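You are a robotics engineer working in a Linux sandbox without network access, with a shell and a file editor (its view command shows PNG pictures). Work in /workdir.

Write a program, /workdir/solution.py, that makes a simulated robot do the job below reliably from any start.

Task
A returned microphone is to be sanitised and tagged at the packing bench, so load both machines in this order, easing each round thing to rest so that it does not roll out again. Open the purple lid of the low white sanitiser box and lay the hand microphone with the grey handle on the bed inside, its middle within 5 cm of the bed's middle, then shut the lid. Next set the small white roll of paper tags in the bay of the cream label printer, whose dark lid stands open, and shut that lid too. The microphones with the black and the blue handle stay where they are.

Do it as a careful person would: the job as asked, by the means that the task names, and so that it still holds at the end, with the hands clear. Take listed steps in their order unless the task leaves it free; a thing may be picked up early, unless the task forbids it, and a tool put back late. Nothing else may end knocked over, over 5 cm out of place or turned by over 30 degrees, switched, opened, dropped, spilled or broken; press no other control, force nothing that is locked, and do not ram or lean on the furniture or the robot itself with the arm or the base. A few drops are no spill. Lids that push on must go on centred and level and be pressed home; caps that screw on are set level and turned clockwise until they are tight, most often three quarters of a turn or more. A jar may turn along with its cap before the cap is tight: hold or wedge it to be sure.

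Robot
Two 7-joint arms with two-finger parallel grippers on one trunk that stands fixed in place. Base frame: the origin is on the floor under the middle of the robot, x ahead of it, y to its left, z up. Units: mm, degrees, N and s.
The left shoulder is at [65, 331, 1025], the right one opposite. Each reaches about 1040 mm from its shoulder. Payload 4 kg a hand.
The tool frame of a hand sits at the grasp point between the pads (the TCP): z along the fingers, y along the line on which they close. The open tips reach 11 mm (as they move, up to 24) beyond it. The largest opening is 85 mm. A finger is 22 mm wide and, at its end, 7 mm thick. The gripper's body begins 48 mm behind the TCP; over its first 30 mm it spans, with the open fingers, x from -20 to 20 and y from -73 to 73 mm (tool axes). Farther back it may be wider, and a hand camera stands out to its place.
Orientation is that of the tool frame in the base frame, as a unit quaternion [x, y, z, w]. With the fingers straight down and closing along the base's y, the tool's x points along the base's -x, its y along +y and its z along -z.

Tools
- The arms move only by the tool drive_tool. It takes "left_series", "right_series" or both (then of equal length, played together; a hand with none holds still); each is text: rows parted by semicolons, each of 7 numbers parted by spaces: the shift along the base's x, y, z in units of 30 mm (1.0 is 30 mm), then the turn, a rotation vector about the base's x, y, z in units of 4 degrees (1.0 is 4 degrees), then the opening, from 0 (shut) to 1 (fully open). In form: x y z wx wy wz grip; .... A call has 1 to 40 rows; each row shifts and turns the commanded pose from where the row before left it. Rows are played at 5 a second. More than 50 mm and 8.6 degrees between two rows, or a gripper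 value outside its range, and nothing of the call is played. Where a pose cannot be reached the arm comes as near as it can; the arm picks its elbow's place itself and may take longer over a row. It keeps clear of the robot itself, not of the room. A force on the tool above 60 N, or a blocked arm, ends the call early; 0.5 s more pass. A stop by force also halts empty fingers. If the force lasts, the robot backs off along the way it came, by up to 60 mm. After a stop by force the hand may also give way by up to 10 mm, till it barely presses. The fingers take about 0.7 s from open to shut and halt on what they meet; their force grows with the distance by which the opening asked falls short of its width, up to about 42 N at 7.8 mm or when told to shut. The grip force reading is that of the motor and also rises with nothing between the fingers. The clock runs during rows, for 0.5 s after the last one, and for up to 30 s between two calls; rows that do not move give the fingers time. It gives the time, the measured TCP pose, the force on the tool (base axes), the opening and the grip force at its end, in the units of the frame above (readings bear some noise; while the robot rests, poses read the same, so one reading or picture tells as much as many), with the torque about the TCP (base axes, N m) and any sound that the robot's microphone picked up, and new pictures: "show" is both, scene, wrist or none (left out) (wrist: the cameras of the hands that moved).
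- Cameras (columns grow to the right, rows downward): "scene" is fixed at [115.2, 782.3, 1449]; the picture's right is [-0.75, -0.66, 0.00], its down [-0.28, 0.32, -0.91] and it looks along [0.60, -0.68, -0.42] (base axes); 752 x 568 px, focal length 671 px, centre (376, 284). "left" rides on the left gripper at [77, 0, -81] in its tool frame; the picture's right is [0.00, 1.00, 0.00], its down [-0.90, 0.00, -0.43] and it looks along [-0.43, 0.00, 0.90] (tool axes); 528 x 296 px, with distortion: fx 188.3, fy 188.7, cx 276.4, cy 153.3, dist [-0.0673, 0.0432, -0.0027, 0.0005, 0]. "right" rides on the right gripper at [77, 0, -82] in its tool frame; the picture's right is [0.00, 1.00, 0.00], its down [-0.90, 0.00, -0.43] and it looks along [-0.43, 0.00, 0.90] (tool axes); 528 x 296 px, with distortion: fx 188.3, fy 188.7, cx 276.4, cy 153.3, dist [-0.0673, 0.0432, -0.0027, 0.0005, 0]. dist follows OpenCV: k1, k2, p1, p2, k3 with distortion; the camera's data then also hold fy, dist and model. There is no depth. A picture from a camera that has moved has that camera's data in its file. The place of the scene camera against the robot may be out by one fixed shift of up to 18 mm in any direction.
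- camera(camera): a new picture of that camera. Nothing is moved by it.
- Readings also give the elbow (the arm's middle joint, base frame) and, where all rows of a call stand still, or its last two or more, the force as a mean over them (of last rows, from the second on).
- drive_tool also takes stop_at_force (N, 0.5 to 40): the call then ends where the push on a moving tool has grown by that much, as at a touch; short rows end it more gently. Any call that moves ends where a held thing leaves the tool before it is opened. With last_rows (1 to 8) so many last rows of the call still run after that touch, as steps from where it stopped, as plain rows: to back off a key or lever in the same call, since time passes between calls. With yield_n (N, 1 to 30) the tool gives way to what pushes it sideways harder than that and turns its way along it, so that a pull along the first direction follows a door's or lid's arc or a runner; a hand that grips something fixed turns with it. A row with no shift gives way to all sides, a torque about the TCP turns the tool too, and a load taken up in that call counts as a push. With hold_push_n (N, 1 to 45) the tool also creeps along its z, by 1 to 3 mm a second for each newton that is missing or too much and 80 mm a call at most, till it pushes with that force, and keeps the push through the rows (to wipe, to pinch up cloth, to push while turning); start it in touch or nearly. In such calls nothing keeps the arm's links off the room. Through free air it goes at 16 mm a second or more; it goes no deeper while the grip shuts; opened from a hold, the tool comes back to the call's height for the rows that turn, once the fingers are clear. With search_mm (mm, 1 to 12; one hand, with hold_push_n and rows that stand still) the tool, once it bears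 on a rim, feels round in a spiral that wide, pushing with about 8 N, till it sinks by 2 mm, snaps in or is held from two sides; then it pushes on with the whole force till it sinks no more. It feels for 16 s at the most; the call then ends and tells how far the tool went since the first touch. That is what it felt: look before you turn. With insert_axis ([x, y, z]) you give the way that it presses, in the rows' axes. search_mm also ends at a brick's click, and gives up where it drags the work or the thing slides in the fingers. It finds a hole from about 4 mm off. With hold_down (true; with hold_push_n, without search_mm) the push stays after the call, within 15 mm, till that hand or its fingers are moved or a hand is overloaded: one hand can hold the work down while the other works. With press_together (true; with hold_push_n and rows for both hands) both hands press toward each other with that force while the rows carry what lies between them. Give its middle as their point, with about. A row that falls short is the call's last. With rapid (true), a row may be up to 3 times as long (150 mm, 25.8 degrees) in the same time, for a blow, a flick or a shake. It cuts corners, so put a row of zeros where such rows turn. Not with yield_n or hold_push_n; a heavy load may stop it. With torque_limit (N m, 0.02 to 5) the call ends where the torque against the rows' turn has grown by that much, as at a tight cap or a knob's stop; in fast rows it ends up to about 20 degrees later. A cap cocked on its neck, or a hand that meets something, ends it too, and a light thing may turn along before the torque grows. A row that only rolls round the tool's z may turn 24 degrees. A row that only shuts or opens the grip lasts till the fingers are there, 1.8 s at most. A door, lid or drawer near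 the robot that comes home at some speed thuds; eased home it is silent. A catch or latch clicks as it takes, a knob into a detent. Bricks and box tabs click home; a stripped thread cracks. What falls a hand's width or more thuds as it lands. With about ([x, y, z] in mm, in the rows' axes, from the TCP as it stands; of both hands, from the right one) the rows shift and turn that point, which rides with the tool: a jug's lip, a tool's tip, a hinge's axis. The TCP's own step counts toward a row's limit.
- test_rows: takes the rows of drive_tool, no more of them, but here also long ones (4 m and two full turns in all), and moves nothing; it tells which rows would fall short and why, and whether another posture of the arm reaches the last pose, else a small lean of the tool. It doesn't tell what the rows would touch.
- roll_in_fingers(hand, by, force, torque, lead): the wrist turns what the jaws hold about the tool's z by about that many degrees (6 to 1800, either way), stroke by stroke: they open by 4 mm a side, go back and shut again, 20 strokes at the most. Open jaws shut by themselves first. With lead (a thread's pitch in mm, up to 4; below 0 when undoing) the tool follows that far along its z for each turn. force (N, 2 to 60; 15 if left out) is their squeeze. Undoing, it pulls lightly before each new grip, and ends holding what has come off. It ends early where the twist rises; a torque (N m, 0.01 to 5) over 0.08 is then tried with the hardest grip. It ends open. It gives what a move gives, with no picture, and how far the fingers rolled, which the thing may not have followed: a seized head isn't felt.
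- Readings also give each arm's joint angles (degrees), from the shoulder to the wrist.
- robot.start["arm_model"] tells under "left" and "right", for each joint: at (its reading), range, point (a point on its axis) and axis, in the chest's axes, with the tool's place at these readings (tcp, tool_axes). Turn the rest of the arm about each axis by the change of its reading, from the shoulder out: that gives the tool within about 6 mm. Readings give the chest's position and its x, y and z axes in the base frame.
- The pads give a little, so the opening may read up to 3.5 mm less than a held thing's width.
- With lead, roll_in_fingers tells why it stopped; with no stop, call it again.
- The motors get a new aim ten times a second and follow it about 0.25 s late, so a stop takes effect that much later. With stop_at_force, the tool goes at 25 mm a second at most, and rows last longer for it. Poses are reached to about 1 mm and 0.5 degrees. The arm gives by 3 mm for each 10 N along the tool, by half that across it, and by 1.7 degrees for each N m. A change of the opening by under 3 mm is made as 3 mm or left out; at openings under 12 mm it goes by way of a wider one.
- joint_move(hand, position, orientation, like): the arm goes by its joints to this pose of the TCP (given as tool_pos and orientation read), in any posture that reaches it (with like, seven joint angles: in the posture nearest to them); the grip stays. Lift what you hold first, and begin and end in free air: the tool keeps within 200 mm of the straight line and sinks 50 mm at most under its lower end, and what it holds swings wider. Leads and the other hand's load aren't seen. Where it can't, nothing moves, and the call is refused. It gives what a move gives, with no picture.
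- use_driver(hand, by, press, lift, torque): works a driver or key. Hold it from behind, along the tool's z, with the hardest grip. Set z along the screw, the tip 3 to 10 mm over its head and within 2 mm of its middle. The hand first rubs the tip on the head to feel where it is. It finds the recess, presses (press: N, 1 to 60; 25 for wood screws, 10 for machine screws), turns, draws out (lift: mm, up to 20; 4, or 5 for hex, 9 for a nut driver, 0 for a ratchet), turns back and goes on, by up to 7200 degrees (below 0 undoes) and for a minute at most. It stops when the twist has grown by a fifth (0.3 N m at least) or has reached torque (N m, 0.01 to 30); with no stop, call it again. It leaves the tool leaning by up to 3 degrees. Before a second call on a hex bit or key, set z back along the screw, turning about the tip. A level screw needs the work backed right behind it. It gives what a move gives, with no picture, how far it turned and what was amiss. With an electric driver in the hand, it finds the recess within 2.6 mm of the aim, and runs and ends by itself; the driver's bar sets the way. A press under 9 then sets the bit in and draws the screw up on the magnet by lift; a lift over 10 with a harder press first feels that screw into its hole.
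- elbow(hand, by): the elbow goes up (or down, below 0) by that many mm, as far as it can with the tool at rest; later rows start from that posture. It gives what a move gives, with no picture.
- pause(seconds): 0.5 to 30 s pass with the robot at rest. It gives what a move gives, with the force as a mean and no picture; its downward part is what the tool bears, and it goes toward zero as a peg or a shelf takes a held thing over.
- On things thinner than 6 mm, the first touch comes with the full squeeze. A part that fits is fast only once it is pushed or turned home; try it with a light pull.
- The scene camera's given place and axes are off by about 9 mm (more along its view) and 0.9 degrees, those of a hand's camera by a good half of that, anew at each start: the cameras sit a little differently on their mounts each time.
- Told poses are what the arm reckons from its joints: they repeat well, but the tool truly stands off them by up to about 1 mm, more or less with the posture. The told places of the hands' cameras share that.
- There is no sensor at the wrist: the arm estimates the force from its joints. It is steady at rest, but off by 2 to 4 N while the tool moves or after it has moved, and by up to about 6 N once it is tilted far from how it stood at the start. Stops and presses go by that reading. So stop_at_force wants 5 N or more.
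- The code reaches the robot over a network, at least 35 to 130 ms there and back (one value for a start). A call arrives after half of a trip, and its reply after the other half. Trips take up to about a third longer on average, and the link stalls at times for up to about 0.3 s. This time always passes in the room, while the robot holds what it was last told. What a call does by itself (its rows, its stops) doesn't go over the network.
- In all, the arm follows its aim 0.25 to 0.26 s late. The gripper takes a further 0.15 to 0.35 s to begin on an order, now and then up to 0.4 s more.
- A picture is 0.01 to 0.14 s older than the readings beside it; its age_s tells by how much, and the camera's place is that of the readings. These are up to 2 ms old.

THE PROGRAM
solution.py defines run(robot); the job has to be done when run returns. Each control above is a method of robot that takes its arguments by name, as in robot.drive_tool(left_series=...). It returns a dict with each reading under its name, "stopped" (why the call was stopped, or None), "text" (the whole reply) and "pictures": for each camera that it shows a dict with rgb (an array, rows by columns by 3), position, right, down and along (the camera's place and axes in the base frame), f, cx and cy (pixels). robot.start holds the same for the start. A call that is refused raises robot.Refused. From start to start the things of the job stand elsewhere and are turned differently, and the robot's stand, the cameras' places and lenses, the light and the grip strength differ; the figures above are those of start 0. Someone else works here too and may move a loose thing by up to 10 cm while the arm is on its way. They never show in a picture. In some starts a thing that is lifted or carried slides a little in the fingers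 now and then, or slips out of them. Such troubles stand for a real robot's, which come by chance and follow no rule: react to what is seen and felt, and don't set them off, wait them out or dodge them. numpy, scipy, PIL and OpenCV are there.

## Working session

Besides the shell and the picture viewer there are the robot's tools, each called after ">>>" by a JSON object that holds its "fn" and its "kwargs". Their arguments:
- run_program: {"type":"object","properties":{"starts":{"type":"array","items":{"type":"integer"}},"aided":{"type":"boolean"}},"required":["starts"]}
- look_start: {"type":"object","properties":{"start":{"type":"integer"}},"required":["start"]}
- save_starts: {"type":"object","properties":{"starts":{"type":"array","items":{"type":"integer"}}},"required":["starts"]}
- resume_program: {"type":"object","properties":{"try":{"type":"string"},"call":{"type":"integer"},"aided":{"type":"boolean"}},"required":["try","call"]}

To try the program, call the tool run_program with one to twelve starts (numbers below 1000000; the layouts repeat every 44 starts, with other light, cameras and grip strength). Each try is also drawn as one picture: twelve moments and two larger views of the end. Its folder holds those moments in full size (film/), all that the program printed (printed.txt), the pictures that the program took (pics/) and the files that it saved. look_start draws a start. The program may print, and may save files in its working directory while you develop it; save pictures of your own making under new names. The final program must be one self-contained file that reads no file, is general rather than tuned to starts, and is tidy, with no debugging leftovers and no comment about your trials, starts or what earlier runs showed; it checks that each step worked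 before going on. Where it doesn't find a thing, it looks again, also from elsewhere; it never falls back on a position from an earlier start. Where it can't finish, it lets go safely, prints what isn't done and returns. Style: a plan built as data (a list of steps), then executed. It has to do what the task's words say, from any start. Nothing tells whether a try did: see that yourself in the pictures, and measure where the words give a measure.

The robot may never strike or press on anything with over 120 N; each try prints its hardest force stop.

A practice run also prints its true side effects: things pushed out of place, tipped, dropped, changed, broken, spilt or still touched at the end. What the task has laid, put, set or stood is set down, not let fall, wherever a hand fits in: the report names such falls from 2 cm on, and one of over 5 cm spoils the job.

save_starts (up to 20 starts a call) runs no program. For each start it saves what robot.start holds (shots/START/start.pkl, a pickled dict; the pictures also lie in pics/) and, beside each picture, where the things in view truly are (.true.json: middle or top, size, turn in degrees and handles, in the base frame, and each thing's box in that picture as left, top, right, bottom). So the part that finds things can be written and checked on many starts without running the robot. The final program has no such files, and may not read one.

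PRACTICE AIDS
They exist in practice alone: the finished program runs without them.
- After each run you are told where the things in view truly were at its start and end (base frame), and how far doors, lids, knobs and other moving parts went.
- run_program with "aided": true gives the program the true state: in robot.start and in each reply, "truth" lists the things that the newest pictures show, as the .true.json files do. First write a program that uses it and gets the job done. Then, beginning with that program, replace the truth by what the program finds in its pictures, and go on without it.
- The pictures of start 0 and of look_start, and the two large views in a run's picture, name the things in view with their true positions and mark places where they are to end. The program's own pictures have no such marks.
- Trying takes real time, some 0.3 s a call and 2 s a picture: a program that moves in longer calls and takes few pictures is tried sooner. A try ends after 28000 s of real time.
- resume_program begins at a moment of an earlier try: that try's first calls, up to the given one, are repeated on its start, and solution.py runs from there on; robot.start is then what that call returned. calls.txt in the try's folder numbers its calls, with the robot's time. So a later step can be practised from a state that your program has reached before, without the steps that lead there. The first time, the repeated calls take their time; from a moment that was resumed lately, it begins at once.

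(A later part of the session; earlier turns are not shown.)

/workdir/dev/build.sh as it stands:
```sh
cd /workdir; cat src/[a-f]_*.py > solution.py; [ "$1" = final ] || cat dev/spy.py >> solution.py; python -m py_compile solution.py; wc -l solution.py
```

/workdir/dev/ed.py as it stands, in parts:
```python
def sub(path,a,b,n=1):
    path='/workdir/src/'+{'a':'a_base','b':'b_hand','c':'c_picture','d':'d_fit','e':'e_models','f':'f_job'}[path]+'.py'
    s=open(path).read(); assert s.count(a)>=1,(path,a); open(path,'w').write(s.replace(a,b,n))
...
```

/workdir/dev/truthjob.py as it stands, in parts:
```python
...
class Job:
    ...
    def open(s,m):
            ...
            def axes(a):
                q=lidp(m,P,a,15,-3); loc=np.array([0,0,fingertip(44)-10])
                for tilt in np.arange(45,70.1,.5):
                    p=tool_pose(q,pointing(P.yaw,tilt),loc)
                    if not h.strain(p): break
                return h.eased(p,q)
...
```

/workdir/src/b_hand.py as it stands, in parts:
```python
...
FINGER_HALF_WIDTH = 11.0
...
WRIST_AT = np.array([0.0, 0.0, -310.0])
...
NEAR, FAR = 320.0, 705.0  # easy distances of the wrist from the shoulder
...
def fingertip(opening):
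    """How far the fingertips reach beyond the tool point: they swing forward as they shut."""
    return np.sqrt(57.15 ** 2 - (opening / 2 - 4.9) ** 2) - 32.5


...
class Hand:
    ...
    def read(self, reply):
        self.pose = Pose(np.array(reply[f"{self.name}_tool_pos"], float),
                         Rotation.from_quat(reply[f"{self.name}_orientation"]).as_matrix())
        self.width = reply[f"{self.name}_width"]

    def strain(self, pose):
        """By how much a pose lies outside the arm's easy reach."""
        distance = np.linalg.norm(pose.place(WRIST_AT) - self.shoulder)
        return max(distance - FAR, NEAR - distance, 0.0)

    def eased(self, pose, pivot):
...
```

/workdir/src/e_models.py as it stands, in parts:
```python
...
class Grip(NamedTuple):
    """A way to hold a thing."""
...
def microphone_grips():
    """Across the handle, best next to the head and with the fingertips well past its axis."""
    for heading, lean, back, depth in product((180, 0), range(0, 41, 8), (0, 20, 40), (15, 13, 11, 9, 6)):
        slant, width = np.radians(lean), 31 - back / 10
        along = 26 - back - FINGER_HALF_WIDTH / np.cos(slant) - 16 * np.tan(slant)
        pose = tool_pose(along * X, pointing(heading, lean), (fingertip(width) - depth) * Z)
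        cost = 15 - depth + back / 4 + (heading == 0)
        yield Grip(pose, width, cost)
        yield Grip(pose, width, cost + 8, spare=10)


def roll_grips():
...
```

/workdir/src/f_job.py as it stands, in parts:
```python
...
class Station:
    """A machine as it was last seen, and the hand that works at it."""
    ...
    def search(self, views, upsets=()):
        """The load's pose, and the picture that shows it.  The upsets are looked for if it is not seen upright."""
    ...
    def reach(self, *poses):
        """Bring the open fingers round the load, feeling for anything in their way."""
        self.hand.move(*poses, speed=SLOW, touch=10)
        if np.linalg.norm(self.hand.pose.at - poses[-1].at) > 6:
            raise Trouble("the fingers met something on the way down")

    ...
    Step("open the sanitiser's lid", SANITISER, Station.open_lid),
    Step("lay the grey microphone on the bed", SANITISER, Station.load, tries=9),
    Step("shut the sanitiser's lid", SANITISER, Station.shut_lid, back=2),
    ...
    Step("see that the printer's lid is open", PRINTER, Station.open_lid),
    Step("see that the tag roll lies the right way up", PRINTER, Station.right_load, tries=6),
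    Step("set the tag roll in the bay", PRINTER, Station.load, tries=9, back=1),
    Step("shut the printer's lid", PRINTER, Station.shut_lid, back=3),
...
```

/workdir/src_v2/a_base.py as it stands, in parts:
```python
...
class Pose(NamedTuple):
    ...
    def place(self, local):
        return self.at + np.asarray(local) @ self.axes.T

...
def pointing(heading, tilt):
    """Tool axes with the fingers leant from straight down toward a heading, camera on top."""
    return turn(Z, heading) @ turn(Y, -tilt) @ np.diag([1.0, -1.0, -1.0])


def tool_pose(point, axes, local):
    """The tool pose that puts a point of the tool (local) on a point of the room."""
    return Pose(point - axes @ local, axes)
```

```bash
cd /workdir; sed -n 146,194p runs/029_start88/log.txt | cut -c1-200; echo; sed -n 154,192p runs/029_start117/log.txt | cut -c1-200
```

```text
   grip hold -25.0 -3.1 14.7 w 27.0+10 at -321 -16 22 take lean 12 hd -83 cost 2.9 put lean 28 hd -90 cost 4.7 cpu 7.2
#132 t299 ld load.bring.take p 589.8 372.3 1040.9 F 1 -0 -1 w 85.2 0 j -7 42 -4 47 2 103 87 el 339 369 1338  
#133 t300 ld load.bring.take p 639.6 372.9 990.4 F 1 -1 0 w 36.7 0 j -6 52 -4 36 2 104 87 el 389 369 1284  
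#135 pic 32 left bring.take.follow
   follow 1.00 0.76 moved 2.2 at 620.3 392.7 902.0 yaw 98 tilt 0 ERR -0.2 0.7 0.0 yaw 1 true tilt 1
#136 t305 ld bring.take.reach p 625.4 369.3 917.3 F 1 -1 1 w 36.7 0 j -6 51 -2 52 1 89 86 el 384 367 1291  
#138 pic 33 left bring.take.follow
   follow 0.95 0.50 moved 1.7 at 620.3 394.4 902.0 yaw 98 tilt 0 ERR 1.5 0.5 0.0 yaw 1 true tilt 1
#139 t307 ld take.clasp.grip p 625.5 369.2 917.6 F 1 -1 1 w 27.2 36 j -6 51 -2 52 0 89 86 el 384 367 1291  
#140 t310 ld load.bring.put p 626.0 369.2 990.3 F 1 -1 -4 w 27.2 36 j -6 49 -2 42 0 100 86 el 375 366 1301  
#141 t313 ld load.bring.put p 870.6 386.1 989.0 F 0 -1 -3 w 27.2 36 j -6 57 -5 32 2 63 95 el 410 375 1253  
#143 pic 34 left load.bring.put
   follow 0.83 0.09 moved 18.7 at 871.0 403.5 990.5 yaw 86 tilt 41 ERR -8.0 5.4 15.5 yaw -2 true tilt 42
#144 t316 ld load.bring.put p 865.1 394.3 956.7 F 1 0 -4 w 27.2 36 j -2 56 1 40 8 56 87 el 408 346 1261  
#145 t317 ld load.bring.put p 865.2 394.3 955.6 F 1 0 -2 w 27.2 36 j -2 56 1 40 8 56 87 el 408 345 1260 stopped in row 4 (left hand): the force on the tool changed by as much as w 
Could not lay the grey microphone on the bed: the grey microphone met something above its seat.
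#146 t323 ld withdraw p 624.6 370.0 971.1 F 1 -0 -4 w 27.2 36 j -6 49 -4 46 1 97 85 el 376 369 1300  
#147 t329 ld withdraw p 624.9 369.1 923.7 F 0 -0 -2 w 27.2 36 j -6 51 -4 52 2 90 85 el 383 370 1292 stopped in row 26 (left hand): the force on the tool changed by as much as  
#148 t330 ld withdraw.let_go.grip p 625.2 369.1 924.1 F 1 -1 1 w 37.2 0 j -6 51 -4 52 2 90 85 el 383 370 1292  
#149 t332 ld withdraw.let_go p 634.6 370.9 972.7 F 3 -1 -1 w 37.2 0 j -6 51 -4 41 2 100 85 el 386 370 1288  
#150 t336 ld withdraw p 419.3 251.1 1199.5 F 0 1 0 w 37.2 0 j -5 -28 -19 120 8 33 -21 el -142 318 1394  
#151 t337 lj withdraw.unwind p 419.7 249.9 1200.1 F -1 0 0 w 37.2 0 j 5 -27 -15 120 18 35 -31 el -131 351 1399  
#152 t338 rd withdraw p 419.8 -249.8 1199.5 F 2 0 -1 w 85.2 0 j 4 -27 -16 120 18 35 -32 el -132 -349 1399  
#153 t339 rj withdraw.unwind p 419.8 -249.8 1199.5 F 2 0 -1 w 85.2 0 j 4 -27 -16 120 18 35 -32 el -132 -349 1399  
#154 t341 ld load.search p 506.8 410.8 1128.3 F 1 0 0 w 85.2 0 j 13 1 29 96 -8 59 18 el 73 333 1445  
#156 pic 35 left load.search
   sight at 616.2 391.6 902.0 yaw 97 tilt 0 ERR 1.8 1.6 0.0 yaw -0 true tilt 1 T0 cpu 2.4 | 0.93(559 441 902)q-0.49 h-0.03 0.92(489 430 897)q-0.28 h-0.45 0.90(616 392 902)q-0.20 h-0.09 0.41(719 366 94
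   neighbours ['at 559.3 440.9 902.0 yaw -85 tilt 0 ERR 0.0 -0.7 -0.0 yaw 0 true tilt 1', 'at 489.7 431.0 902.0 yaw -80 tilt 0 ERR 0.0 -0.3 -0.0 yaw -0 true tilt 1']
   grip hold -46.5 -4.2 14.7 w 27.0+10 at -323 -18 22 take lean 35 hd 87 cost 6.5 put lean 44 hd 108 cost 6.5 cpu 7.3
#157 t355 ld load.bring.take p 598.2 310.3 1028.5 F 1 -1 1 w 85.2 0 j 27 56 43 36 -3 114 -88 el 379 178 1254  
#158 t357 ld load.bring.take p 640.3 310.5 983.3 F 0 -1 0 w 37.2 0 j 20 65 33 21 1 118 -91 el 423 207 1199  {'left hand out of reach, approached as far as the arm can': 'row 4 (row 4: joint 6 at its e
#160 pic 36 left bring.take.follow
   follow 0.98 0.73 moved 2.7 at 618.0 389.5 902.0 yaw 98 tilt 0 ERR -0.5 0.0 0.0 yaw 1 true tilt 1
#161 t362 ld bring.take.reach p 628.2 343.5 916.3 F 2 -1 -0 w 37.2 0 j 21 63 33 40 1 102 -93 el 413 200 1214  
#163 pic 37 left bring.take.follow
   follow 1.00 0.78 moved 1.2 at 618.0 390.7 902.0 yaw 98 tilt 0 ERR 0.7 -0.1 0.0 yaw 1 true tilt 1
#164 t364 ld take.clasp.grip p 628.4 343.5 916.3 F 2 -1 -0 w 24.8 33 j 21 63 33 40 1 101 -93 el 412 200 1214  
#165 t366 ld load.bring.put p 628.8 344.0 989.9 F 1 -1 -4 w 24.8 32 j 19 60 33 30 2 112 -90 el 410 215 1229  
#166 t368 ld load.bring.put p 720.4 352.9 989.3 F -0 -1 0 w 15.1 0 j 24 55 36 42 3 84 -99 el 381 197 1262 stopped in row 6 (left hand): the held thing left the tool; the commanded p 
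Could not lay the grey microphone on the bed: it slipped out of the left hand.
#167 t370 ld withdraw.let_go p 715.9 326.1 1031.6 F 0 -1 -1 w 15.1 0 j 24 55 36 34 3 93 -99 el 379 195 1263  
#168 t374 ld withdraw p 419.7 250.0 1200.7 F 0 -0 0 w 15.1 0 j 53 -26 8 121 52 52 -65 el -47 480 1403  
#169 t376 lj withdraw.unwind p 420.0 250.1 1200.1 F -1 -1 -1 w 15.1 0 j 5 -27 -15 120 19 35 -32 el -130 351 1400  
#170 t377 rd withdraw p 419.8 -249.8 1199.6 F 0 -0 -1 w 85.2 0 j 4 -27 -16 120 18 35 -32 el -132 -349 1399  
#171 t378 rj withdraw.unwind p 419.8 -249.8 1199.5 F 0 -0 -1 w 85.2 0 j 4 -27 -16 120 18 35 -32 el -132 -349 1399  
#172 t380 ld load.search p 506.2 410.5 1128.5 F 1 -0 -2 w 85.2 0 j 14 1 30 96 -8 59 18 el 72 333 1445  
#174 pic 38 left load.search
   sight at 681.1 361.2 902.0 yaw 115 tilt 0 ERR 1.9 1.2 0.0 yaw -1 true tilt 1 T0 cpu 2.2 | 0.95(487 428 887)q-0.26 h-0.44 0.94(681 361 902)q-0.22 h-0.08 0.93(559 441 902)q-0.49 h-0.02 0.44(670 163 9
   neighbours ['at 559.5 441.1 902.0 yaw -85 tilt 0 ERR -0.2 -0.5 -0.0 yaw -0 true tilt 1']

   grip hold -25.3 -0.0 14.9 w 27.0+19.0 at -313 -21 22 take lean 8 hd 84 cost 1.3 put lean 37 hd 95 cost 4.7 cpu 12.3
#140 t328 rd load.bring.take p 658.4 -158.6 1040.4 F 2 0 1 w 85.1 0 j -4 47 -52 49 35 88 6 el 365 -358 1313  
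#141 t330 rd load.bring.take p 694.1 -193.7 991.5 F 1 -0 -1 w 46.4 0 j -6 52 -50 48 36 84 11 el 387 -374 1286  
#143 pic 33 right bring.take.follow
   follow 0.92 0.74 moved 0.9 at 683.0 -204.0 902.0 yaw -142 tilt 0 ERR 0.6 0.7 0.0 yaw -1 true tilt 1
#144 t335 rd bring.take.reach p 703.2 -187.9 916.5 F -1 0 0 w 46.4 0 j -7 57 -49 54 38 75 8 el 406 -380 1260  
#146 pic 34 right bring.take.follow
   follow 1.00 0.62 moved 2.8 at 685.3 -202.4 902.0 yaw -141 tilt 0 ERR -2.2 1.0 0.0 yaw 0 true tilt 1
#147 t337 rd take.clasp.grip p 703.2 -187.7 916.9 F -0 0 0 w 27.3 40 j -7 57 -49 54 38 75 8 el 405 -380 1260  
#148 t339 rd load.bring.put p 703.3 -187.1 989.2 F 1 0 -3 w 27.3 40 j -5 54 -49 45 36 84 11 el 394 -365 1279  
#149 t343 rd load.bring.put p 887.1 -343.6 986.6 F 0 -2 0 w 26.4 41 j -0 62 -34 30 59 68 26 el 431 -338 1222  {'heard': 'click'}
#151 pic 35 right load.bring.put
   follow 0.45 0.08 moved 7.5 None true [([875.0, -372.0, 970.0], -120.0, 55), ([652.0, -106.0, 902.0], -102.0, 1)]
#152 t346 rd load.bring.put p 876.9 -333.8 972.7 F 2 1 3 w 26.4 40 j -1 61 -36 37 62 66 21 el 426 -345 1232  
#153 t348 rd load.bring.put p 877.1 -335.1 959.6 F 1 0 1 w 26.0 41 j -2 61 -35 39 62 64 19 el 427 -347 1230 stopped in row 10 (right hand): the force on the tool changed by as much as 
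#154 t349 rd put.let_go.grip p 877.1 -335.3 959.6 F 1 -0 1 w 36.3 0 j -2 61 -35 39 62 64 19 el 427 -349 1231  
#155 t351 rd bring.put.let_go p 851.3 -318.6 1000.4 F 2 0 -0 w 36.3 0 j -2 56 -35 44 60 66 18 el 405 -346 1265  
#156 t355 rd load.search p 802.5 -300.3 1064.4 F 3 -1 -0 w 84.7 0 j 5 52 -26 34 48 81 -65 el 387 -305 1288  
#158 pic 36 right load.search
   sight None true [([867.0, -240.0, 917.0], 151.0, 168), ([652.0, -106.0, 902.0], -102.0, 1), ([614.0, -76.0, 902.0], -122.0, 1)] T0 cpu 2.4 | 0.48(1021 -284 942)q-0.19 h0.00 0.43(936 -262 902)q-0.25
#159 t360 rd load.search p 774.5 -267.6 1067.1 F 1 -2 0 w 84.7 0 j 15 44 -18 60 64 71 -91 el 343 -262 1329  
#161 pic 37 right load.search
   sight at 865.2 -240.5 924.0 yaw 152 tilt 17 ERR 1.3 1.3 7.0 yaw 1 true tilt 168 T0 cpu 2.3 | 0.81(865 -241 924)q-0.24 h-0.09 0.74(863 -243 942)q-0.22 h-0.09 0.48(1012 -274 942)q0.12 h-0.08 0.42(103
Could not lay the grey microphone on the bed: the grey microphone does not lie in its seat.
#162 t364 ld withdraw p 421.1 250.4 1198.9 F 3 -1 1 w 85.1 0 j 3 -27 -16 120 18 35 -31 el -130 345 1400  
#163 t365 lj withdraw.unwind p 420.0 250.4 1200.0 F 2 -2 2 w 85.1 0 j 5 -27 -15 120 20 36 -32 el -130 352 1400  
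#164 t366 rd withdraw.let_go p 746.6 -239.6 1097.0 F 2 -2 -1 w 84.7 0 j 18 41 -18 60 63 75 -90 el 323 -251 1344  
#165 t369 rd withdraw p 419.0 -249.5 1200.0 F -2 -0 0 w 84.7 0 j 12 -26 -11 120 26 37 -39 el -123 -376 1401  
#166 t370 rj withdraw.unwind p 419.8 -249.3 1200.6 F -1 -1 -1 w 84.7 0 j 6 -27 -15 120 20 36 -33 el -129 -354 1400  
#167 t373 rd load.search p 611.6 -105.0 1128.2 F -0 -1 -0 w 84.7 0 j 22 39 -35 45 47 99 -86 el 308 -239 1352  
#169 pic 38 right load.search
   sight None true [([867.0, -240.0, 917.0], 151.0, 168), ([614.0, -76.0, 902.0], -122.0, 1), ([652.0, -106.0, 902.0], -102.0, 1)] T0 cpu 2.0 | 0.83(613 -77 902)q-0.30 h-0.45 0.80(652 -107 902)q-0.40 
#170 t379 rd load.search p 802.8 -302.3 1063.0 F 1 -0 -1 w 84.7 0 j 4 53 -30 33 52 82 -65 el 392 -311 1283  
#172 pic 39 right load.search
   sight None true [([867.0, -240.0, 917.0], 151.0, 168), ([652.0, -106.0, 902.0], -102.0, 1), ([614.0, -76.0, 902.0], -122.0, 1)] T0 cpu 2.3 | 0.59(867 -235 902)q-0.24 h-0.08 0.46(844 -364 942)q-0.01
#173 t384 rd load.search p 774.8 -267.9 1062.4 F 0 -2 2 w 84.7 0 j 13 45 -22 60 68 72 -91 el 349 -271 1325  
#175 pic 40 right load.search
   sight at 863.6 -242.5 942.0 yaw 154 tilt 0 ERR 2.0 3.7 25.0 yaw 3 true tilt 168 T0 cpu 2.3 | 0.79(865 -240 921)q-0.25 h-0.09 0.76(864 -243 942)q-0.26 h-0.08 0.44(928 -264 902)q-0.32 h-0.14 0.42(962
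   grip hold 10.8 2.6 12.2 w 31.0+19.0 at -157 80 62 take lean 34 hd 12 cost 4.2 put lean 37 hd 102 cost 4.9 cpu 11.6
```

```bash
cd /workdir; grep -n "measure\|calibrated" runs/029_start117/log.txt | cut -c1-200; sed -n 262,311p runs/029_start117/log.txt | cut -c1-180; ls runs/029_start117
```

```text
16:   calibrated 918.1 -410.1 -44.9 -0.1 ERR -0.9 -0.1 0.1 -0.1 mount -1.03 5.38 -2.09 0.16 -0.54 0.13
19:   measure sanitiser 1.14 918.2 -409.8 -44.9 0.0 ERR -0.8 0.2 0.1 0.0 cpu 1.1
26:   measure sanitiser 0.89 918.3 -409.9 -44.9 94.8 ERR -0.7 0.1 0.1 -0.8 cpu 1.1
   grip hold 5.9 0.0 14.1 w 31.0+19.0 at -303 -0 22 take lean 16 hd 105 cost 2.6 put lean 29 hd 97 cost 3.9 cpu 14.6
#238 t578 rd crowd.take p 662.1 -172.1 1038.5 F -0 0 1 w 84.7 0 j -16 51 -69 56 40 82 24 el 367 -430 1295  
#239 t579 rd crowd.take p 697.3 -207.8 988.6 F 1 1 0 w 49.5 0 j -18 56 -66 55 42 79 30 el 386 -445 1264  
#241 pic 55 right crowd.take.follow
   follow 0.96 0.84 moved 0.8 at 704.3 -197.2 902.0 yaw 61 tilt 0 ERR -1.3 0.0 8.0 yaw -0 true tilt 170
#242 t584 rd crowd.take.reach p 707.7 -190.2 916.5 F 1 0 -0 w 49.5 0 j -17 61 -65 59 45 72 28 el 408 -445 1232  
#244 pic 56 right crowd.take.follow
   follow 0.93 0.85 moved 0.3 at 704.6 -197.0 902.0 yaw 61 tilt 0 ERR -1.1 -0.1 8.0 yaw -0 true tilt 170
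#245 t586 rd take.clasp.grip p 707.6 -190.0 916.1 F 1 1 -0 w 31.2 41 j -17 61 -65 59 45 71 28 el 408 -445 1232  
#246 t589 rd crowd.put p 707.2 -190.1 989.3 F 0 0 -5 w 31.2 40 j -14 57 -65 50 42 80 31 el 397 -426 1258  
#247 t598 rd crowd.put p 675.2 -169.8 989.5 F 2 -1 -5 w 31.2 41 j 23 59 -15 28 38 104 -159 el 394 -194 1242  
#248 t601 rd crowd.put p 716.2 -211.4 989.4 F 1 -0 -4 w 31.2 41 j 22 71 -10 1 40 114 -155 el 430 -185 1164  
#250 pic 57 right crowd.put
   follow 1.00 0.93 moved 2.4 at 726.8 -211.5 975.2 yaw -140 tilt 24 ERR 0.7 -2.6 5.2 yaw 4 true tilt 154
#251 t605 rd crowd.put p 707.2 -209.3 934.5 F -0 -1 -3 w 31.2 41 j 20 62 -14 32 39 96 -169 el 411 -211 1224  
#252 t608 rd crowd.put p 707.4 -208.5 917.5 F 1 -0 -4 w 31.2 41 j 20 62 -14 34 38 94 -170 el 413 -211 1220 stopped in row 12 (right hand): the force on the tool changed by as much 
#253 t609 rd put.let_go.grip p 707.2 -208.9 918.5 F 1 -1 -1 w 41.6 0 j 19 62 -13 34 38 94 -170 el 412 -212 1222  
#254 t611 rd crowd.put.let_go p 704.0 -185.8 962.0 F 2 -1 -1 w 41.6 0 j 23 64 -12 23 38 103 -166 el 410 -191 1213  
#255 t614 rd crowd.search p 611.2 -103.6 1129.8 F 1 0 -2 w 85.1 0 j 23 39 -30 45 43 98 -85 el 301 -233 1356  
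#257 pic 58 right crowd.search
   sight at 722.9 -216.8 902.0 yaw -139 tilt 0 ERR 0.7 -0.8 8.0 yaw 1 true tilt 170 T0 cpu 2.3 | 0.91(723 -217 902)q-0.19 h-0.09 0.88(613 -78 902)q-0.31 h-0.45 0.80(652 -108 902)q-
#258 t622 rd crowd.take p 699.6 -214.2 1025.7 F 1 -1 -0 w 85.1 0 j -32 59 -73 59 23 69 17 el 359 -528 1244  
#259 t623 rd crowd.take p 735.0 -248.2 974.2 F 1 -2 1 w 46.4 0 j -30 66 -70 51 25 71 23 el 384 -532 1203  
#261 pic 59 right crowd.take.follow
   follow 1.00 0.82 moved 4.7 at 727.4 -217.6 903.2 yaw -139 tilt 5 ERR -2.2 2.7 9.2 yaw 1 true tilt 170
#262 t626 rd crowd.take p 743.5 -245.5 977.1 F 0 -1 1 w 46.4 0 j -25 66 -68 42 26 79 22 el 403 -497 1202  
#264 pic 60 right crowd.take.follow
   follow 1.00 0.54 moved 1.8 at 726.2 -218.2 902.0 yaw -140 tilt 0 ERR -0.9 2.3 8.0 yaw -0 true tilt 170
#265 t631 rd crowd.take.reach p 750.3 -206.1 916.4 F 2 -0 -0 w 46.4 0 j -27 70 -68 54 28 63 20 el 406 -516 1176  
#267 pic 61 right crowd.take.follow
   follow 1.00 0.40 moved 0.5 at 725.7 -218.5 902.0 yaw -140 tilt 0 ERR -0.4 2.3 8.0 yaw -0 true tilt 170
#268 t633 rd take.clasp.grip p 750.6 -206.2 916.8 F 2 -0 -0 w 26.0 40 j -27 70 -68 54 28 63 20 el 406 -516 1176  
#269 t636 rd crowd.put p 751.0 -206.1 989.8 F 0 -0 -4 w 26.0 39 j -25 65 -69 48 25 70 19 el 398 -498 1210  
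#270 t638 rd crowd.put p 695.1 -193.5 989.2 F 0 -1 -2 w 26.0 40 j -32 61 -72 65 25 63 15 el 365 -530 1235  
#272 pic 62 right crowd.put
   follow 0.89 0.50 moved 12.5 at 669.1 -210.4 986.4 yaw -145 tilt 7 ERR 10.2 12.9 36.4 yaw 10 true tilt 155
#273 t643 rd crowd.put p 694.0 -187.4 920.4 F 1 1 3 w 26.0 38 j -25 66 -67 58 27 69 19 el 402 -501 1201  
#274 t644 rd crowd.put p 694.6 -187.0 917.2 F 2 1 4 w 25.5 39 j -25 67 -68 58 28 69 18 el 403 -503 1197 stopped in row 5 (right hand): the force on the tool changed by as much as  
Could not crowd: the grey microphone met something above its seat.
#275 t645 ld withdraw p 420.1 250.2 1199.8 F 3 -2 2 w 85.1 0 j 5 -27 -15 120 19 36 -32 el -129 351 1400  
#276 t646 lj withdraw.unwind p 420.1 250.2 1199.8 F 3 -2 2 w 85.1 0 j 5 -27 -15 120 19 36 -32 el -129 351 1400  
#277 t649 rd withdraw p 750.5 -206.1 932.0 F -1 -1 -3 w 25.5 40 j -27 68 -68 53 26 64 20 el 404 -512 1185  
#278 t652 rd withdraw p 750.7 -206.4 917.1 F -0 0 1 w 25.5 40 j -27 69 -68 54 27 62 20 el 405 -515 1179 stopped in row 11 (right hand): the force on the tool changed by as much as 
#279 t653 rd withdraw.let_go.grip p 750.7 -206.4 917.1 F -0 -0 -0 w 36.1 0 j -27 69 -68 54 27 62 20 el 405 -515 1179  
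#280 t655 rd withdraw.let_go p 741.4 -236.3 954.9 F 0 1 -1 w 36.1 0 j -30 66 -69 53 25 67 22 el 389 -527 1199  
#281 t660 rd withdraw p 419.6 -250.4 1199.2 F 0 -1 -2 w 36.1 0 j -125 26 -166 120 53 49 -62 el -59 -468 1405  
#282 t668 rj withdraw.unwind p 419.8 -250.1 1200.8 F 2 -2 3 w 36.1 0 j 4 -27 -15 120 19 35 -32 el -132 -350 1399  
#283 t671 rd crowd p 611.2 -104.1 1128.2 F -0 -0 0 w 85.1 0 j 21 40 -36 45 47 100 -87 el 310 -239 1351  
#285 pic 63 right crowd
   neighbours ['at 613.1 -77.6 902.0 yaw -123 tilt 0 ERR 2.7 0.6 -0.0 yaw -1 true tilt 1', 'at 650.5 -95.3 902.0 yaw -109 tilt 0 ERR 1.4 -0.0 -0.0 yaw 0 true tilt 1']
calls.txt
film
film.png
log.txt
pics
printed.txt
shots.pkl
solution.py
```

```bash
cd /workdir; cat > dev/pivot.py <<'E'
import re,glob,collections
R=collections.defaultdict(list)
for f in sorted(glob.glob('runs/*/log.txt')):
    L=open(f).read().split('\n'); hold=None; t0=None
    for i,l in enumerate(L):
        m=re.match(r'\s+grip hold (\S+) (\S+) (\S+) w (\S+?)[+ ]',l)
        if m: hold=(float(m[1]),float(m[3]),float(m[4])) if float(m[4])<32 and float(m[4])!=30 else None
        m=re.search(r'follow .*true tilt (\d+)',l)
        if m and hold:
            if '.put' in L[i-1] and 'crowd' not in L[i-1]: R[round(hold[0]/3)*3].append((int(m[1])-t0,f.split('/')[1]))
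            else: t0=int(m[1])
for k in sorted(R): print(k,len(R[k]),sorted(abs(a) for a,b in R[k]))
E
python dev/pivot.py; cat runs/029_start117/printed.txt | tail -5; grep -n "crowd.put" -A1 runs/029_start*/log.txt | grep follow | cut -c1-170
```

```text
-24 1 [41]
12 4 [14, 17, 22, 23]
15 9 [12, 16, 16, 30, 31, 31, 33, 35, 35]
Could CROWD at -321 -0 22 -84 gap 12 18 black [([651.0, -94.0, 902.0], -109.0, 1)]
Could PLACED black [([651.0, -94.0, 902.0], -109.0, 1)]
Could AFTER black [([651.0, -94.0, 902.0], -109.0, 1)]
Both machines are loaded and shut.

runs/029_start117/log.txt-65-   follow 0.33 0.44 moved 2.9 None true [([757.0, -88.0, 951.0], -124.0, 53), ([652.0, -106.0, 902.0], -102.0, 1), ([614.0, -76.0, 902.0], -1
runs/029_start117/log.txt-123-   follow 1.00 0.64 moved 6.3 at 722.5 -215.7 968.4 yaw -142 tilt 28 ERR 0.4 -1.9 -3.6 yaw 0 true tilt 27
runs/029_start117/log.txt-142-   follow 0.95 0.67 moved 2.8 at 683.3 -205.4 974.2 yaw -142 tilt 1 ERR 0.6 1.3 -1.8 yaw -1 true tilt 1
runs/029_start117/log.txt-275-   follow 1.00 0.93 moved 2.4 at 726.8 -211.5 975.2 yaw -140 tilt 24 ERR 0.7 -2.6 5.2 yaw 4 true tilt 154
runs/029_start117/log.txt-297-   follow 0.89 0.50 moved 12.5 at 669.1 -210.4 986.4 yaw -145 tilt 7 ERR 10.2 12.9 36.4 yaw 10 true tilt 155
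runs/029_start117/log.txt-330-   follow 1.00 0.22 moved 1.1 at 690.5 -182.4 974.3 yaw -129 tilt 2 ERR -0.6 1.4 7.3 yaw -1 true tilt 170
runs/029_start88/log.txt-115-   follow 1.00 0.55 moved 2.4 at 661.2 412.9 974.6 yaw 97 tilt 0 ERR -0.0 0.8 -0.4 yaw -0 true tilt 1
runs/029_start88/log.txt-134-   follow 1.00 0.09 moved 3.3 at 620.2 391.6 976.7 yaw 95 tilt 4 ERR -2.5 -1.0 5.7 yaw -1 true tilt 10
runs/029_start88/log.txt-241-   follow 1.00 0.60 moved 1.6 at 663.4 409.2 971.7 yaw -76 tilt 36 ERR -1.0 -3.5 -0.3 yaw 0 true tilt 36
runs/029_start88/log.txt-260-   follow 1.00 0.85 moved 0.8 at 608.7 452.5 972.6 yaw -76 tilt 2 ERR -0.8 -1.1 -2.4 yaw -1 true tilt 1
runs/029_start88/log.txt-321-   follow 1.00 0.60 moved 1.2 at 662.7 409.9 972.8 yaw -75 tilt 32 ERR -1.7 -2.9 -0.2 yaw 1 true tilt 32
runs/029_start93/log.txt-54-   follow 1.00 0.18 moved 3.0 at 214.2 728.9 973.9 yaw 135 tilt 0 ERR 1.2 -0.1 -1.1 yaw 0 true tilt 1
runs/029_start93/log.txt-94-   follow 1.00 0.85 moved 4.3 at 212.6 728.5 971.3 yaw -39 tilt 2 ERR -3.4 0.4 -0.7 yaw -0 true tilt 6
runs/029_start94/log.txt-48-   follow 1.00 0.88 moved 2.2 at 661.0 464.2 973.6 yaw -81 tilt 2 ERR -0.4 -0.9 -1.4 yaw 0 true tilt 2
runs/029_start94/log.txt-85-   follow 1.00 0.56 moved 1.3 at 612.5 498.0 973.5 yaw -84 tilt 0 ERR -0.2 -1.5 -1.5 yaw -1 true tilt 1
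runs/029_start94/log.txt-143-   follow 1.00 0.73 moved 1.0 at 660.9 461.4 973.3 yaw 94 tilt 32 ERR 1.6 3.0 2.3 yaw -1 true tilt 31
runs/029_start94/log.txt-162-   follow 0.47 0.11 moved 4.0 None true [([615.0, 439.0, 956.0], 111.0, 64), ([513.0, 482.0, 902.0], -88.0, 1), ([473.0, 480.0, 902.0], -93.0
runs/029_start94/log.txt-195-   follow 0.97 0.25 moved 4.2 at 616.5 432.5 974.6 yaw 94 tilt 0 ERR 3.5 0.2 0.6 yaw 0 true tilt 1
runs/029_start94/log.txt-276-   follow 1.00 0.58 moved 2.7 at 663.8 462.1 973.6 yaw 96 tilt 36 ERR -0.0 -1.8 -0.4 yaw 1 true tilt 35
runs/029_start94/log.txt-295-   follow 1.00 0.90 moved 1.9 at 608.4 494.0 972.4 yaw 96 tilt 2 ERR 1.0 0.5 -2.6 yaw 1 true tilt 1
```

```bash
cd /workdir; grep -n -B8 -A3 "fell 55" runs/027_start90/log.txt | cut -c1-260; for s in 124 137; do grep -n -B22 "lie still" runs/027_start$s/log.txt | grep -v " pic " | cut -c1-170 | head -30; done; grep -n "back" src_v2/e_models.py
```

```text
122-#118 t237 rd right_load.search p 517.4 -129.5 1129.0 F 0 -0 -1 w 84.7 0 j 7 12 -31 85 23 66 -42 el 144 -326 1437  
123-#120 pic 25 right right_load.search
124-   sight at 706.0 -67.6 904.9 yaw 0 tilt 24 ERR 0.0 0.4 -2.1 yaw 0 true tilt 26 T0 cpu 0.9 | 0.79(706 -68 905) 0.52(630 58 896) 0.43(685 -129 895) 0.41(411 -63 895)
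125-#121 t239 rd load.search p 517.0 -130.6 1127.8 F 0 1 -0 w 84.7 0 j 7 12 -31 85 23 65 -42 el 142 -326 1437  
126-#123 pic 26 right load.search
127-   sight at 706.1 -67.7 905.2 yaw 0 tilt 25 ERR 0.1 0.3 -1.8 yaw 0 true tilt 26 T0 cpu 0.9 | 0.83(706 -68 905) 0.56(687 -131 900) 0.44(627 83 894) 0.42(620 152 896)
128-   grip hold -6.7 5.6 14.3 w 61.5 at -244 62 25 take lean 68 hd -7 cost 8.7 put lean 50 hd 10 cost 5.1 cpu 0.1
129-#124 t244 rd load.bring.take p 580.4 -37.7 1029.0 F 0 0 -1 w 84.7 0 j 49 44 -9 69 60 88 -94 el 255 -112 1327  {'right hand out of reach, approached as far as the arm can': 'row 8 (row 8: the arm would meet the other arm; short by 14.0 mm and 4.0 degrees)'}
130:Could not set the tag roll in the bay: the right hand fell 55 mm and 15 degrees short.
131-#125 t245 ld withdraw p 419.8 249.8 1200.6 F 2 -4 1 w 85.1 0 j 6 -27 -14 120 19 35 -32 el -129 355 1400  
132-#126 t245 lj withdraw.unwind p 419.9 250.0 1199.7 F 3 -4 2 w 85.1 0 j 6 -27 -14 120 19 35 -32 el -129 355 1400  
133-#127 t246 rd withdraw.let_go.grip p 580.6 -37.8 1029.2 F 0 0 -1 w 84.7 0 j 49 44 -10 69 60 87 -94 el 255 -112 1327  
60-   follow 0.92 0.78 moved 5.7 at 769.5 -137.5 902.0 yaw -163 tilt 0 ERR 5.8 -6.5 4.0 yaw 6 true tilt 89
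61-#59 t128 rd load.bring.take p 722.2 -134.1 977.8 F 2 1 0 w 49.9 0 j -2 44 -46 78 63 52 -42 el 347 -347 1333  
62-#60 t129 rd load.bring.take p 717.4 -136.9 976.9 F -0 4 1 w 49.9 0 j -3 43 -46 80 64 51 -42 el 343 -350 1336  
64-   follow 0.94 0.93 moved 5.8 at 775.1 -135.9 902.0 yaw -163 tilt 0 ERR 0.1 -6.4 4.0 yaw 6 true tilt 89
65-#63 t131 rd load.bring.take p 723.0 -134.3 977.8 F -1 0 2 w 49.9 0 j -2 44 -46 78 63 52 -42 el 347 -346 1332  
67-   follow 1.00 0.93 moved 0.3 at 775.1 -135.6 902.0 yaw -164 tilt 0 ERR -0.0 -6.6 4.0 yaw 5 true tilt 89
68-#66 t136 rd bring.take.reach p 764.6 -135.0 914.9 F -1 0 3 w 49.9 0 j 0 51 -41 74 67 47 -43 el 386 -334 1291  
70-   follow 0.92 0.74 moved 5.2 at 770.2 -137.3 902.0 yaw -163 tilt 0 ERR 5.2 -6.5 4.0 yaw 6 true tilt 89
71-#69 t139 rd load.bring.take p 722.8 -134.5 977.9 F 1 0 1 w 49.9 0 j -2 44 -46 78 63 52 -42 el 346 -346 1333  
72-#70 t140 rd load.bring.take p 718.4 -136.0 977.0 F 0 1 3 w 49.9 0 j -2 43 -46 79 63 51 -42 el 343 -349 1336  
74-   follow 0.94 0.89 moved 5.4 at 775.3 -135.6 902.0 yaw -163 tilt 0 ERR -0.2 -6.7 4.0 yaw 6 true tilt 89
75-#73 t142 rd load.bring.take p 723.6 -134.0 977.8 F -0 0 3 w 49.9 0 j -2 44 -45 78 63 52 -42 el 347 -345 1333  
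77-   follow 0.98 0.91 moved 0.4 at 775.1 -136.0 902.0 yaw -163 tilt 0 ERR 0.1 -6.3 4.0 yaw 6 true tilt 89
78-#76 t146 rd bring.take.reach p 764.6 -135.3 915.0 F -0 1 3 w 49.9 0 j 0 52 -42 74 68 48 -43 el 387 -336 1289  
80-   follow 0.92 0.85 moved 5.7 at 769.7 -137.5 902.0 yaw -163 tilt 0 ERR 5.7 -6.5 4.0 yaw 6 true tilt 89
81-#79 t150 rd load.bring.take p 723.3 -134.6 977.8 F -0 1 2 w 49.9 0 j -2 44 -46 78 64 52 -42 el 347 -347 1332  
82:Could not lay the grey microphone on the bed: the grey microphone does not lie still.
61-   sight at 305.7 803.6 946.2 yaw -44 tilt 2 ERR -0.7 -1.2 3.2 yaw 2 true tilt 21 T0 cpu 3.0 | 0.73(306 804 946)q-0.16 h-0.09 0.48(269 975 889)q0.12 h-0.04 0.46(260 95
62-   grip hold 15.0 -2.4 8.3 w 31.0 at -155 -9 66 take lean 16 hd 91 cost 3.1 put lean 16 hd 90 cost 4.3 cpu 1.2
63-#61 t137 ld load.bring.take p 262.9 743.2 1077.5 F 1 1 -1 w 85.2 0 j 57 -19 110 93 15 65 -84 el 0 449 1424  
64-#62 t138 ld load.bring.take p 298.0 778.4 1026.3 F 1 2 0 w 50.4 0 j 71 -28 118 92 24 60 -92 el 11 516 1399  
66-   follow 0.88 0.55 moved 9.7 at 302.6 800.6 954.9 yaw -42 tilt 4 ERR -1.0 -5.4 11.9 yaw 4 true tilt 21
67-#65 t141 ld load.bring.take p 301.9 769.4 1033.3 F -1 1 -1 w 50.4 0 j 76 -24 121 94 28 59 -99 el 34 492 1412  
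69-   follow 0.84 0.58 moved 6.2 at 303.3 797.3 960.2 yaw -42 tilt 3 ERR 1.7 -7.4 17.2 yaw 4 true tilt 21
70-#68 t143 ld load.bring.take p 301.5 766.8 1040.0 F 0 2 -2 w 50.4 0 j 74 -23 120 93 26 60 -97 el 29 490 1413  
72-   follow 0.90 0.50 moved 1.3 at 303.2 797.0 961.4 yaw -42 tilt 3 ERR 1.8 -7.7 18.4 yaw 4 true tilt 21
73-#71 t148 ld bring.take.reach p 311.9 784.7 968.8 F -1 0 -2 w 50.4 0 j 80 -30 126 98 34 51 -103 el 38 536 1391  
75-   follow 0.86 0.56 moved 20.3 at 304.6 802.9 942.0 yaw -44 tilt 0 ERR -1.0 -2.4 -1.0 yaw 2 true tilt 21
76-#74 t151 ld load.bring.take p 300.9 767.1 1040.9 F 0 2 -2 w 50.4 0 j 73 -24 119 93 27 60 -98 el 27 492 1412  
77-#75 t152 ld load.bring.take p 297.9 776.1 1022.8 F 0 -0 0 w 50.4 0 j 72 -27 119 94 25 58 -93 el 16 509 1403  
79-   follow 0.82 0.62 moved 10.3 at 302.1 800.4 951.7 yaw -41 tilt 8 ERR -1.3 -5.9 8.7 yaw 5 true tilt 21
80-#78 t155 ld load.bring.take p 305.8 765.5 1029.3 F -1 3 -1 w 50.4 0 j 80 -22 124 96 32 58 -103 el 49 485 1416  
82-   follow 0.76 0.51 moved 10.2 at 305.0 802.0 942.0 yaw -42 tilt 0 ERR -0.1 -2.8 -1.0 yaw 4 true tilt 21
83:Could not lay the grey microphone on the bed: the grey microphone does not lie still.
33:    tumbles: tuple = ()  # if it has fallen over: the height of its middle after each quarter turn back
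94:    for heading, lean, back, depth in product((180, 0), range(0, 41, 8), (0, 20, 40), (15, 13, 11, 9, 6)):
96:        along = 26 - back - FINGER_HALF_WIDTH / np.cos(slant) - 16 * np.tan(slant)
97:        cost = 15 - depth + back / 4 + (heading == 0)
```

```bash
cd /workdir; grep -n "measure\|uv\|stopped in" runs/029_start117/log.txt | cut -c1-220 | head -30; grep -n "heard" runs/029_start117/log.txt | cut -c1-200; sed -n 53,72p runs/029_start117/log.txt | cut -c1-200
```

```text
19:   measure sanitiser 1.14 918.2 -409.8 -44.9 0.0 ERR -0.8 0.2 0.1 0.0 cpu 1.1
26:   measure sanitiser 0.89 918.3 -409.9 -44.9 94.8 ERR -0.7 0.1 0.1 -0.8 cpu 1.1
67:#59 t146 rd crowd.put p 767.5 -71.2 920.7 F 0 -1 -2 w 26.4 40 j -3 66 -62 43 44 68 25 el 442 -357 1199 stopped in row 10 (right hand): the force on the tool changed by as much as 
91:#81 t192 rd load.bring.put p 863.5 -370.5 953.2 F -1 -0 0 w 30.8 41 j -9 66 -48 24 52 75 38 el 438 -395 1198 stopped in row 9 (right hand): the force on the tool changed by as much as  
125:#112 t263 rd crowd.put p 720.5 -231.6 923.4 F 1 0 -2 w 30.4 40 j -16 57 -55 58 41 70 10 el 394 -432 1260 stopped in row 14 (right hand): the force on the tool changed by as much as 
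144:#131 t300 rd crowd.put p 675.9 -219.4 917.0 F -0 -1 -1 w 30.8 40 j -24 64 -61 55 25 77 17 el 400 -488 1216 stopped in row 13 (right hand): the force on the tool changed by as much as 
168:#153 t348 rd load.bring.put p 877.1 -335.1 959.6 F 1 0 1 w 26.0 41 j -2 61 -35 39 62 64 19 el 427 -347 1230 stopped in row 10 (right hand): the force on the tool changed by as much as 
212:#195 t429 rd load.bring.put p 860.9 -359.4 955.2 F 1 -2 -1 w 29.3 38 j -24 63 -61 49 56 56 31 el 398 -488 1220 stopped in row 13 (right hand): the force on the tool changed by as much as 
248:#227 t522 rd withdraw p 699.6 -181.5 915.7 F 0 1 -2 w 30.4 40 j 17 69 -44 26 65 106 -153 el 437 -223 1178 stopped in row 40 (right hand): the force on the tool changed by as much as 
277:#252 t608 rd crowd.put p 707.4 -208.5 917.5 F 1 -0 -4 w 31.2 41 j 20 62 -14 34 38 94 -170 el 413 -211 1220 stopped in row 12 (right hand): the force on the tool changed by as much as 
299:#274 t644 rd crowd.put p 694.6 -187.0 917.2 F 2 1 4 w 25.5 39 j -25 67 -68 58 28 69 18 el 403 -503 1197 stopped in row 5 (right hand): the force on the tool changed by as much as  
304:#278 t652 rd withdraw p 750.7 -206.4 917.1 F -0 0 1 w 25.5 40 j -27 69 -68 54 27 62 20 el 405 -515 1179 stopped in row 11 (right hand): the force on the tool changed by as much as 
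332:#302 t729 rd crowd.put p 697.6 -180.4 915.3 F 0 1 -1 w 27.9 41 j -13 67 -64 43 35 86 25 el 433 -423 1195 stopped in row 13 (right hand): the force on the tool changed by as much as 
356:#324 t777 rd load.bring.put p 849.1 -362.1 956.5 F 1 -1 -0 w 31.2 40 j -2 62 -38 40 67 72 17 el 428 -352 1228 stopped in row 11 (right hand): the force on the tool changed by as much as 
164:#149 t343 rd load.bring.put p 887.1 -343.6 986.6 F 0 -2 0 w 26.4 41 j -0 62 -34 30 59 68 26 el 431 -338 1222  {'heard': 'click'}
357:#325 t779 rd put.let_go.grip p 849.5 -362.5 956.6 F 2 -2 3 w 41.6 1 j -2 62 -38 40 67 72 17 el 428 -352 1228  {'heard': 'click'}
   grip hold 13.5 -0.0 12.2 w 31.0+19.0 at -270 45 22 take lean 16 hd 99 cost 2.5 put lean 25 hd 96 cost 4.4 cpu 4.9
#46 t125 rd crowd.take p 722.2 -154.5 1035.0 F -1 -1 -0 w 85.1 0 j -15 54 -68 51 40 75 23 el 386 -425 1274  
#47 t127 rd crowd.take p 757.9 -190.9 984.3 F -1 1 0 w 46.4 0 j -16 60 -66 48 41 73 28 el 406 -438 1239  
#49 pic 11 right crowd.take.follow
   follow 0.98 0.71 moved 1.5 at 760.4 -187.0 902.0 yaw -128 tilt 0 ERR 1.2 0.2 0.0 yaw 0 true tilt 1
#50 t132 rd crowd.take.reach p 777.8 -165.5 916.2 F -1 -1 2 w 46.4 0 j -13 66 -63 49 44 66 25 el 429 -423 1204  
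#52 pic 12 right crowd.take.follow
   follow 1.00 0.38 moved 1.5 at 761.7 -186.2 902.0 yaw -128 tilt 0 ERR -0.3 0.6 0.0 yaw 0 true tilt 1
#53 t134 rd take.clasp.grip p 777.7 -165.7 916.5 F -1 -0 2 w 26.8 40 j -13 66 -63 49 44 66 25 el 429 -423 1205  
#54 t136 rd crowd.put p 778.0 -166.3 989.3 F -0 -0 -5 w 26.8 41 j -10 62 -65 39 43 76 27 el 422 -403 1227  
#55 t139 rd crowd.put p 768.0 -69.1 988.8 F 0 0 -1 w 26.8 41 j 1 64 -64 32 44 78 28 el 435 -333 1216  
#57 pic 13 right crowd.put
   follow 0.33 0.44 moved 2.9 None true [([757.0, -88.0, 951.0], -124.0, 53), ([652.0, -106.0, 902.0], -102.0, 1), ([614.0, -76.0, 902.0], -122.0, 1)]
#58 t143 rd crowd.put p 767.7 -71.1 935.3 F 0 -0 1 w 26.8 41 j -2 66 -62 41 44 70 26 el 441 -353 1203  
#59 t146 rd crowd.put p 767.5 -71.2 920.7 F 0 -1 -2 w 26.4 40 j -3 66 -62 43 44 68 25 el 442 -357 1199 stopped in row 10 (right hand): the force on the tool changed by as much as 
#60 t147 rd put.let_go.grip p 767.9 -70.8 922.0 F 0 -1 1 w 36.7 0 j -3 66 -62 43 44 68 25 el 442 -357 1199  
#61 t149 rd crowd.put.let_go p 756.4 -87.5 967.7 F 2 -0 -2 w 36.7 0 j -4 62 -63 43 42 72 26 el 428 -368 1226  
#62 t152 rd crowd p 610.9 -103.9 1130.8 F 1 -0 -1 w 85.1 0 j 23 39 -32 45 45 99 -86 el 304 -234 1354  
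#64 pic 14 right crowd
Could PLACED black [([652.0, -106.0, 902.0], -102.0, 1)]
```

```bash
cd /workdir; cat dev/ed.py; cat dev/cmpgrip.py; python - <<'E'
exec(open('dev/ed.py').read())
sub('e','''    """Across the handle, best next to the head and with the fingertips well past its axis."""
    for heading, lean, back, depth in product((180, 0), range(0, 41, 8), (0, 20, 40), (15, 13, 11, 9, 6)):
        slant, width = np.radians(lean), 31 - back / 10
        along = 26 - back - FINGER_HALF_WIDTH / np.cos(slant) - 16 * np.tan(slant)
        pose = tool_pose(along * X, pointing(heading, lean), (fingertip(width) - depth) * Z)
        cost = 15 - depth + back / 4 + (heading == 0)
        yield Grip(pose, width, cost)
        yield Grip(pose, width, cost + 8, spare=10)
''','''    """Across the handle, best next to the head and with the fingertips well past its axis."""
    for heading, lean, back, depth in product((180, 0), range(0, 41, 8), (0, 10, 20), (15, 13, 11, 9, 6)):
        slant, width = np.radians(lean), 31 - back / 10
        along = 26 - back - FINGER_HALF_WIDTH / np.cos(slant) - 16 * np.tan(slant)
        pose = tool_pose(along * X, pointing(heading, lean), (fingertip(width) - depth) * Z)
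        cost = 15 - depth + back / 3 + (heading == 0)
        if along > -6:  # held farther back, its heavy head would swing down
            yield Grip(pose, width, cost)
            yield Grip(pose, width, cost + 8, spare=10)
''')
sub('b','''        """By how much a pose lies outside the arm's easy reach."""
        distance = np.linalg.norm(pose.place(WRIST_AT) - self.shoulder)
        return max(distance - FAR, NEAR - distance, 0.0)
''','''        """By how much a pose lies outside the arm's easy reach, which is shorter with the wrist bent far."""
        arm = pose.place(WRIST_AT) - self.shoulder
        distance = np.linalg.norm(arm)
        bend = np.degrees(np.arccos(arm @ pose.axes[:, 2] / distance))
        return max(distance + 4.5 * max(bend - 133, 0) - FAR, NEAR - distance, 0.0)
''')
sub('f','Station.load, tries=9),','Station.load, tries=9, back=1),')
sub('f','Station.right_load, tries=6),','Station.right_load, tries=6, back=1),')
sub('f','PRINTER, Station.load, tries=9, back=1),','PRINTER, Station.load, tries=9, back=2),')
E
tail -45 src/f_job.py | head -25
```

```text
def sub(path,a,b,n=1):
    path='/workdir/src/'+{'a':'a_base','b':'b_hand','c':'c_picture','d':'d_fit','e':'e_models','f':'f_job'}[path]+'.py'
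    s=open(path).read(); assert s.count(a)>=1,(path,a); open(path,'w').write(s.replace(a,b,n))
def between(path,a,b,new):
    p='/workdir/src/'+{'a':'a_base','b':'b_hand','c':'c_picture','d':'d_fit','e':'e_models','f':'f_job'}[path]+'.py'
    s=open(p).read(); i=s.index(a); j=s.index(b,i); open(p,'w').write(s[:i]+new+s[j:])
import sys,glob,pickle,os,types
import numpy as np
def mod(d):
    g={}
    for f in sorted(glob.glob(f'/workdir/{d}/[a-f]_*.py')): exec(compile(open(f).read(),f,'exec'),g)
    return types.SimpleNamespace(**g)
sys.modules['builtins']
A,B=mod('src_v2'),mod('src')
def grip(M,d,kind,t):
    h=object.__new__(M.Hand); h.shoulder=np.array([65,331 if d['cam']=='left' else -331,1024.7])
    s=M.Station(M.SANITISER if kind=='m' else M.PRINTER,[h]); s.hand=h
    at,yaw,ang=d['station']; s.pose=M.upright(*at,yaw); s.angle=ang
    p=M.Picture(d,M.Pose(d['tcp'],M.Rotation.from_quat(d['quat']).as_matrix()),d['width'],d['mount'])
    q=s.thing.sight(p,s.places(s.thing,(-550,-200)))
    if q is None: return None
    hold,rel,seat=s.choose_grip(q,p); sp=getattr(hold,'spare',19); hold=getattr(hold,'pose',hold); g=q.carry(hold)
    L=lambda q:np.degrees(np.arccos(min(1,-q.axes[2,2])))
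    return np.round([sp,*hold.at,L(g),M.wrap(g.yaw-yaw),L(rel),M.wrap(rel.yaw-yaw)]).astype(int).tolist()
seen=set(); n=0
for r in sorted(glob.glob('/workdir/runs/01[0-9]*'),reverse=True)[int(sys.argv[1])::2]:
    if not os.path.exists(r+'/shots.pkl'): continue
    k=int(r.split('start')[-1])%44
    if k in seen: continue
    seen.add(k); S=pickle.load(open(r+'/shots.pkl','rb'))
    for kind,name in ('m','sanitiser'),('r','printer'):
        ds=[d for d in S if d['machine']==name and 'search' in d['tag']]
        if not ds: continue
        a,b=grip(A,ds[0],kind,0),grip(B,ds[0],kind,0); n+=1
        if a!=b: print(r[-14:],kind,a,b,flush=True)
print(n,'compared')
class Step(NamedTuple):
    words: str
    machine: Machine
    action: Callable
    tries: int = 3
    back: int = 0  # how many earlier steps are done again after a failure


PLAN = [
    Step("raise the hands to look", SANITISER, Station.get_ready),
    Step("find the sanitiser", SANITISER, Station.locate),
    Step("open the sanitiser's lid", SANITISER, Station.open_lid),
    Step("lay the grey microphone on the bed", SANITISER, Station.load, tries=9, back=1),
    Step("shut the sanitiser's lid", SANITISER, Station.shut_lid, back=2),
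    Step("draw the hand clear of the sanitiser", SANITISER, Station.leave),
    Step("find the printer", PRINTER, Station.locate),
    Step("see that the printer's lid is open", PRINTER, Station.open_lid),
    Step("see that the tag roll lies the right way up", PRINTER, Station.right_load, tries=6, back=1),
    Step("set the tag roll in the bay", PRINTER, Station.load, tries=9, back=2),
    Step("shut the printer's lid", PRINTER, Station.shut_lid, back=3),
    Step("draw the hand clear of the printer", PRINTER, Station.leave),
]


def run(robot):
```

```bash
cd /workdir/dev; (python cmpgrip.py 0 > /tmp/c0.txt 2>&1 & python cmpgrip.py 1 > /tmp/c1.txt 2>&1; wait); cat /tmp/c0.txt /tmp/c1.txt; cat inject.py
```

```text
s/015_start122 m [19, 11, -1, 12, 32, -5, 37, 102] [19, 11, 0, 12, 32, -7, 37, 102]
45 compared
40 compared


# ================= dev fault injection
_move=Hand.move
DONE=set()
def move(self,*poses,speed=FAST,**k):
    st=STATE.get('st')
    if self.taken_at is not None and speed==CARRY and len(poses)==2 and st.machine.name not in DONE:
        DONE.add(st.machine.name)
        rng=np.random.default_rng(int(self.robot.start['pictures']['scene']['rgb'].sum())+len(DONE))
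        x=rng.uniform(*ZONE[st.machine.name])
        steps=self.path(poses,speed)
        n=max(1,next((i for i,p in enumerate(steps) if st.pose.local(p.at)[0]>x),len(steps)-1))
        steps=steps[:n+1]
        for first in range(0,len(steps)-1,40): self.call(self.robot.drive_tool,**self.series(steps[first:first+41]))
        self.aim=steps[-1]; _move(self,Pose(self.aim.at+(x-st.pose.local(self.aim.at)[0])*st.pose.axes[:,0],self.aim.axes))
        self.taken_at=None; _move(self,self.aim,opening=self.width+15)
        raise Slip('INJECTED at %s'%I(st.pose.local(self.aim.at)))
    return _move(self,*poses,speed=speed,**k)
Hand.move=move
ZONE={'sanitiser':(-235,-90),'printer':(-250,-75)}
```

```bash
cd /workdir; sh dev/build.sh; cat dev/inject.py >> solution.py; python -m py_compile solution.py
```

```text
1197 solution.py
```

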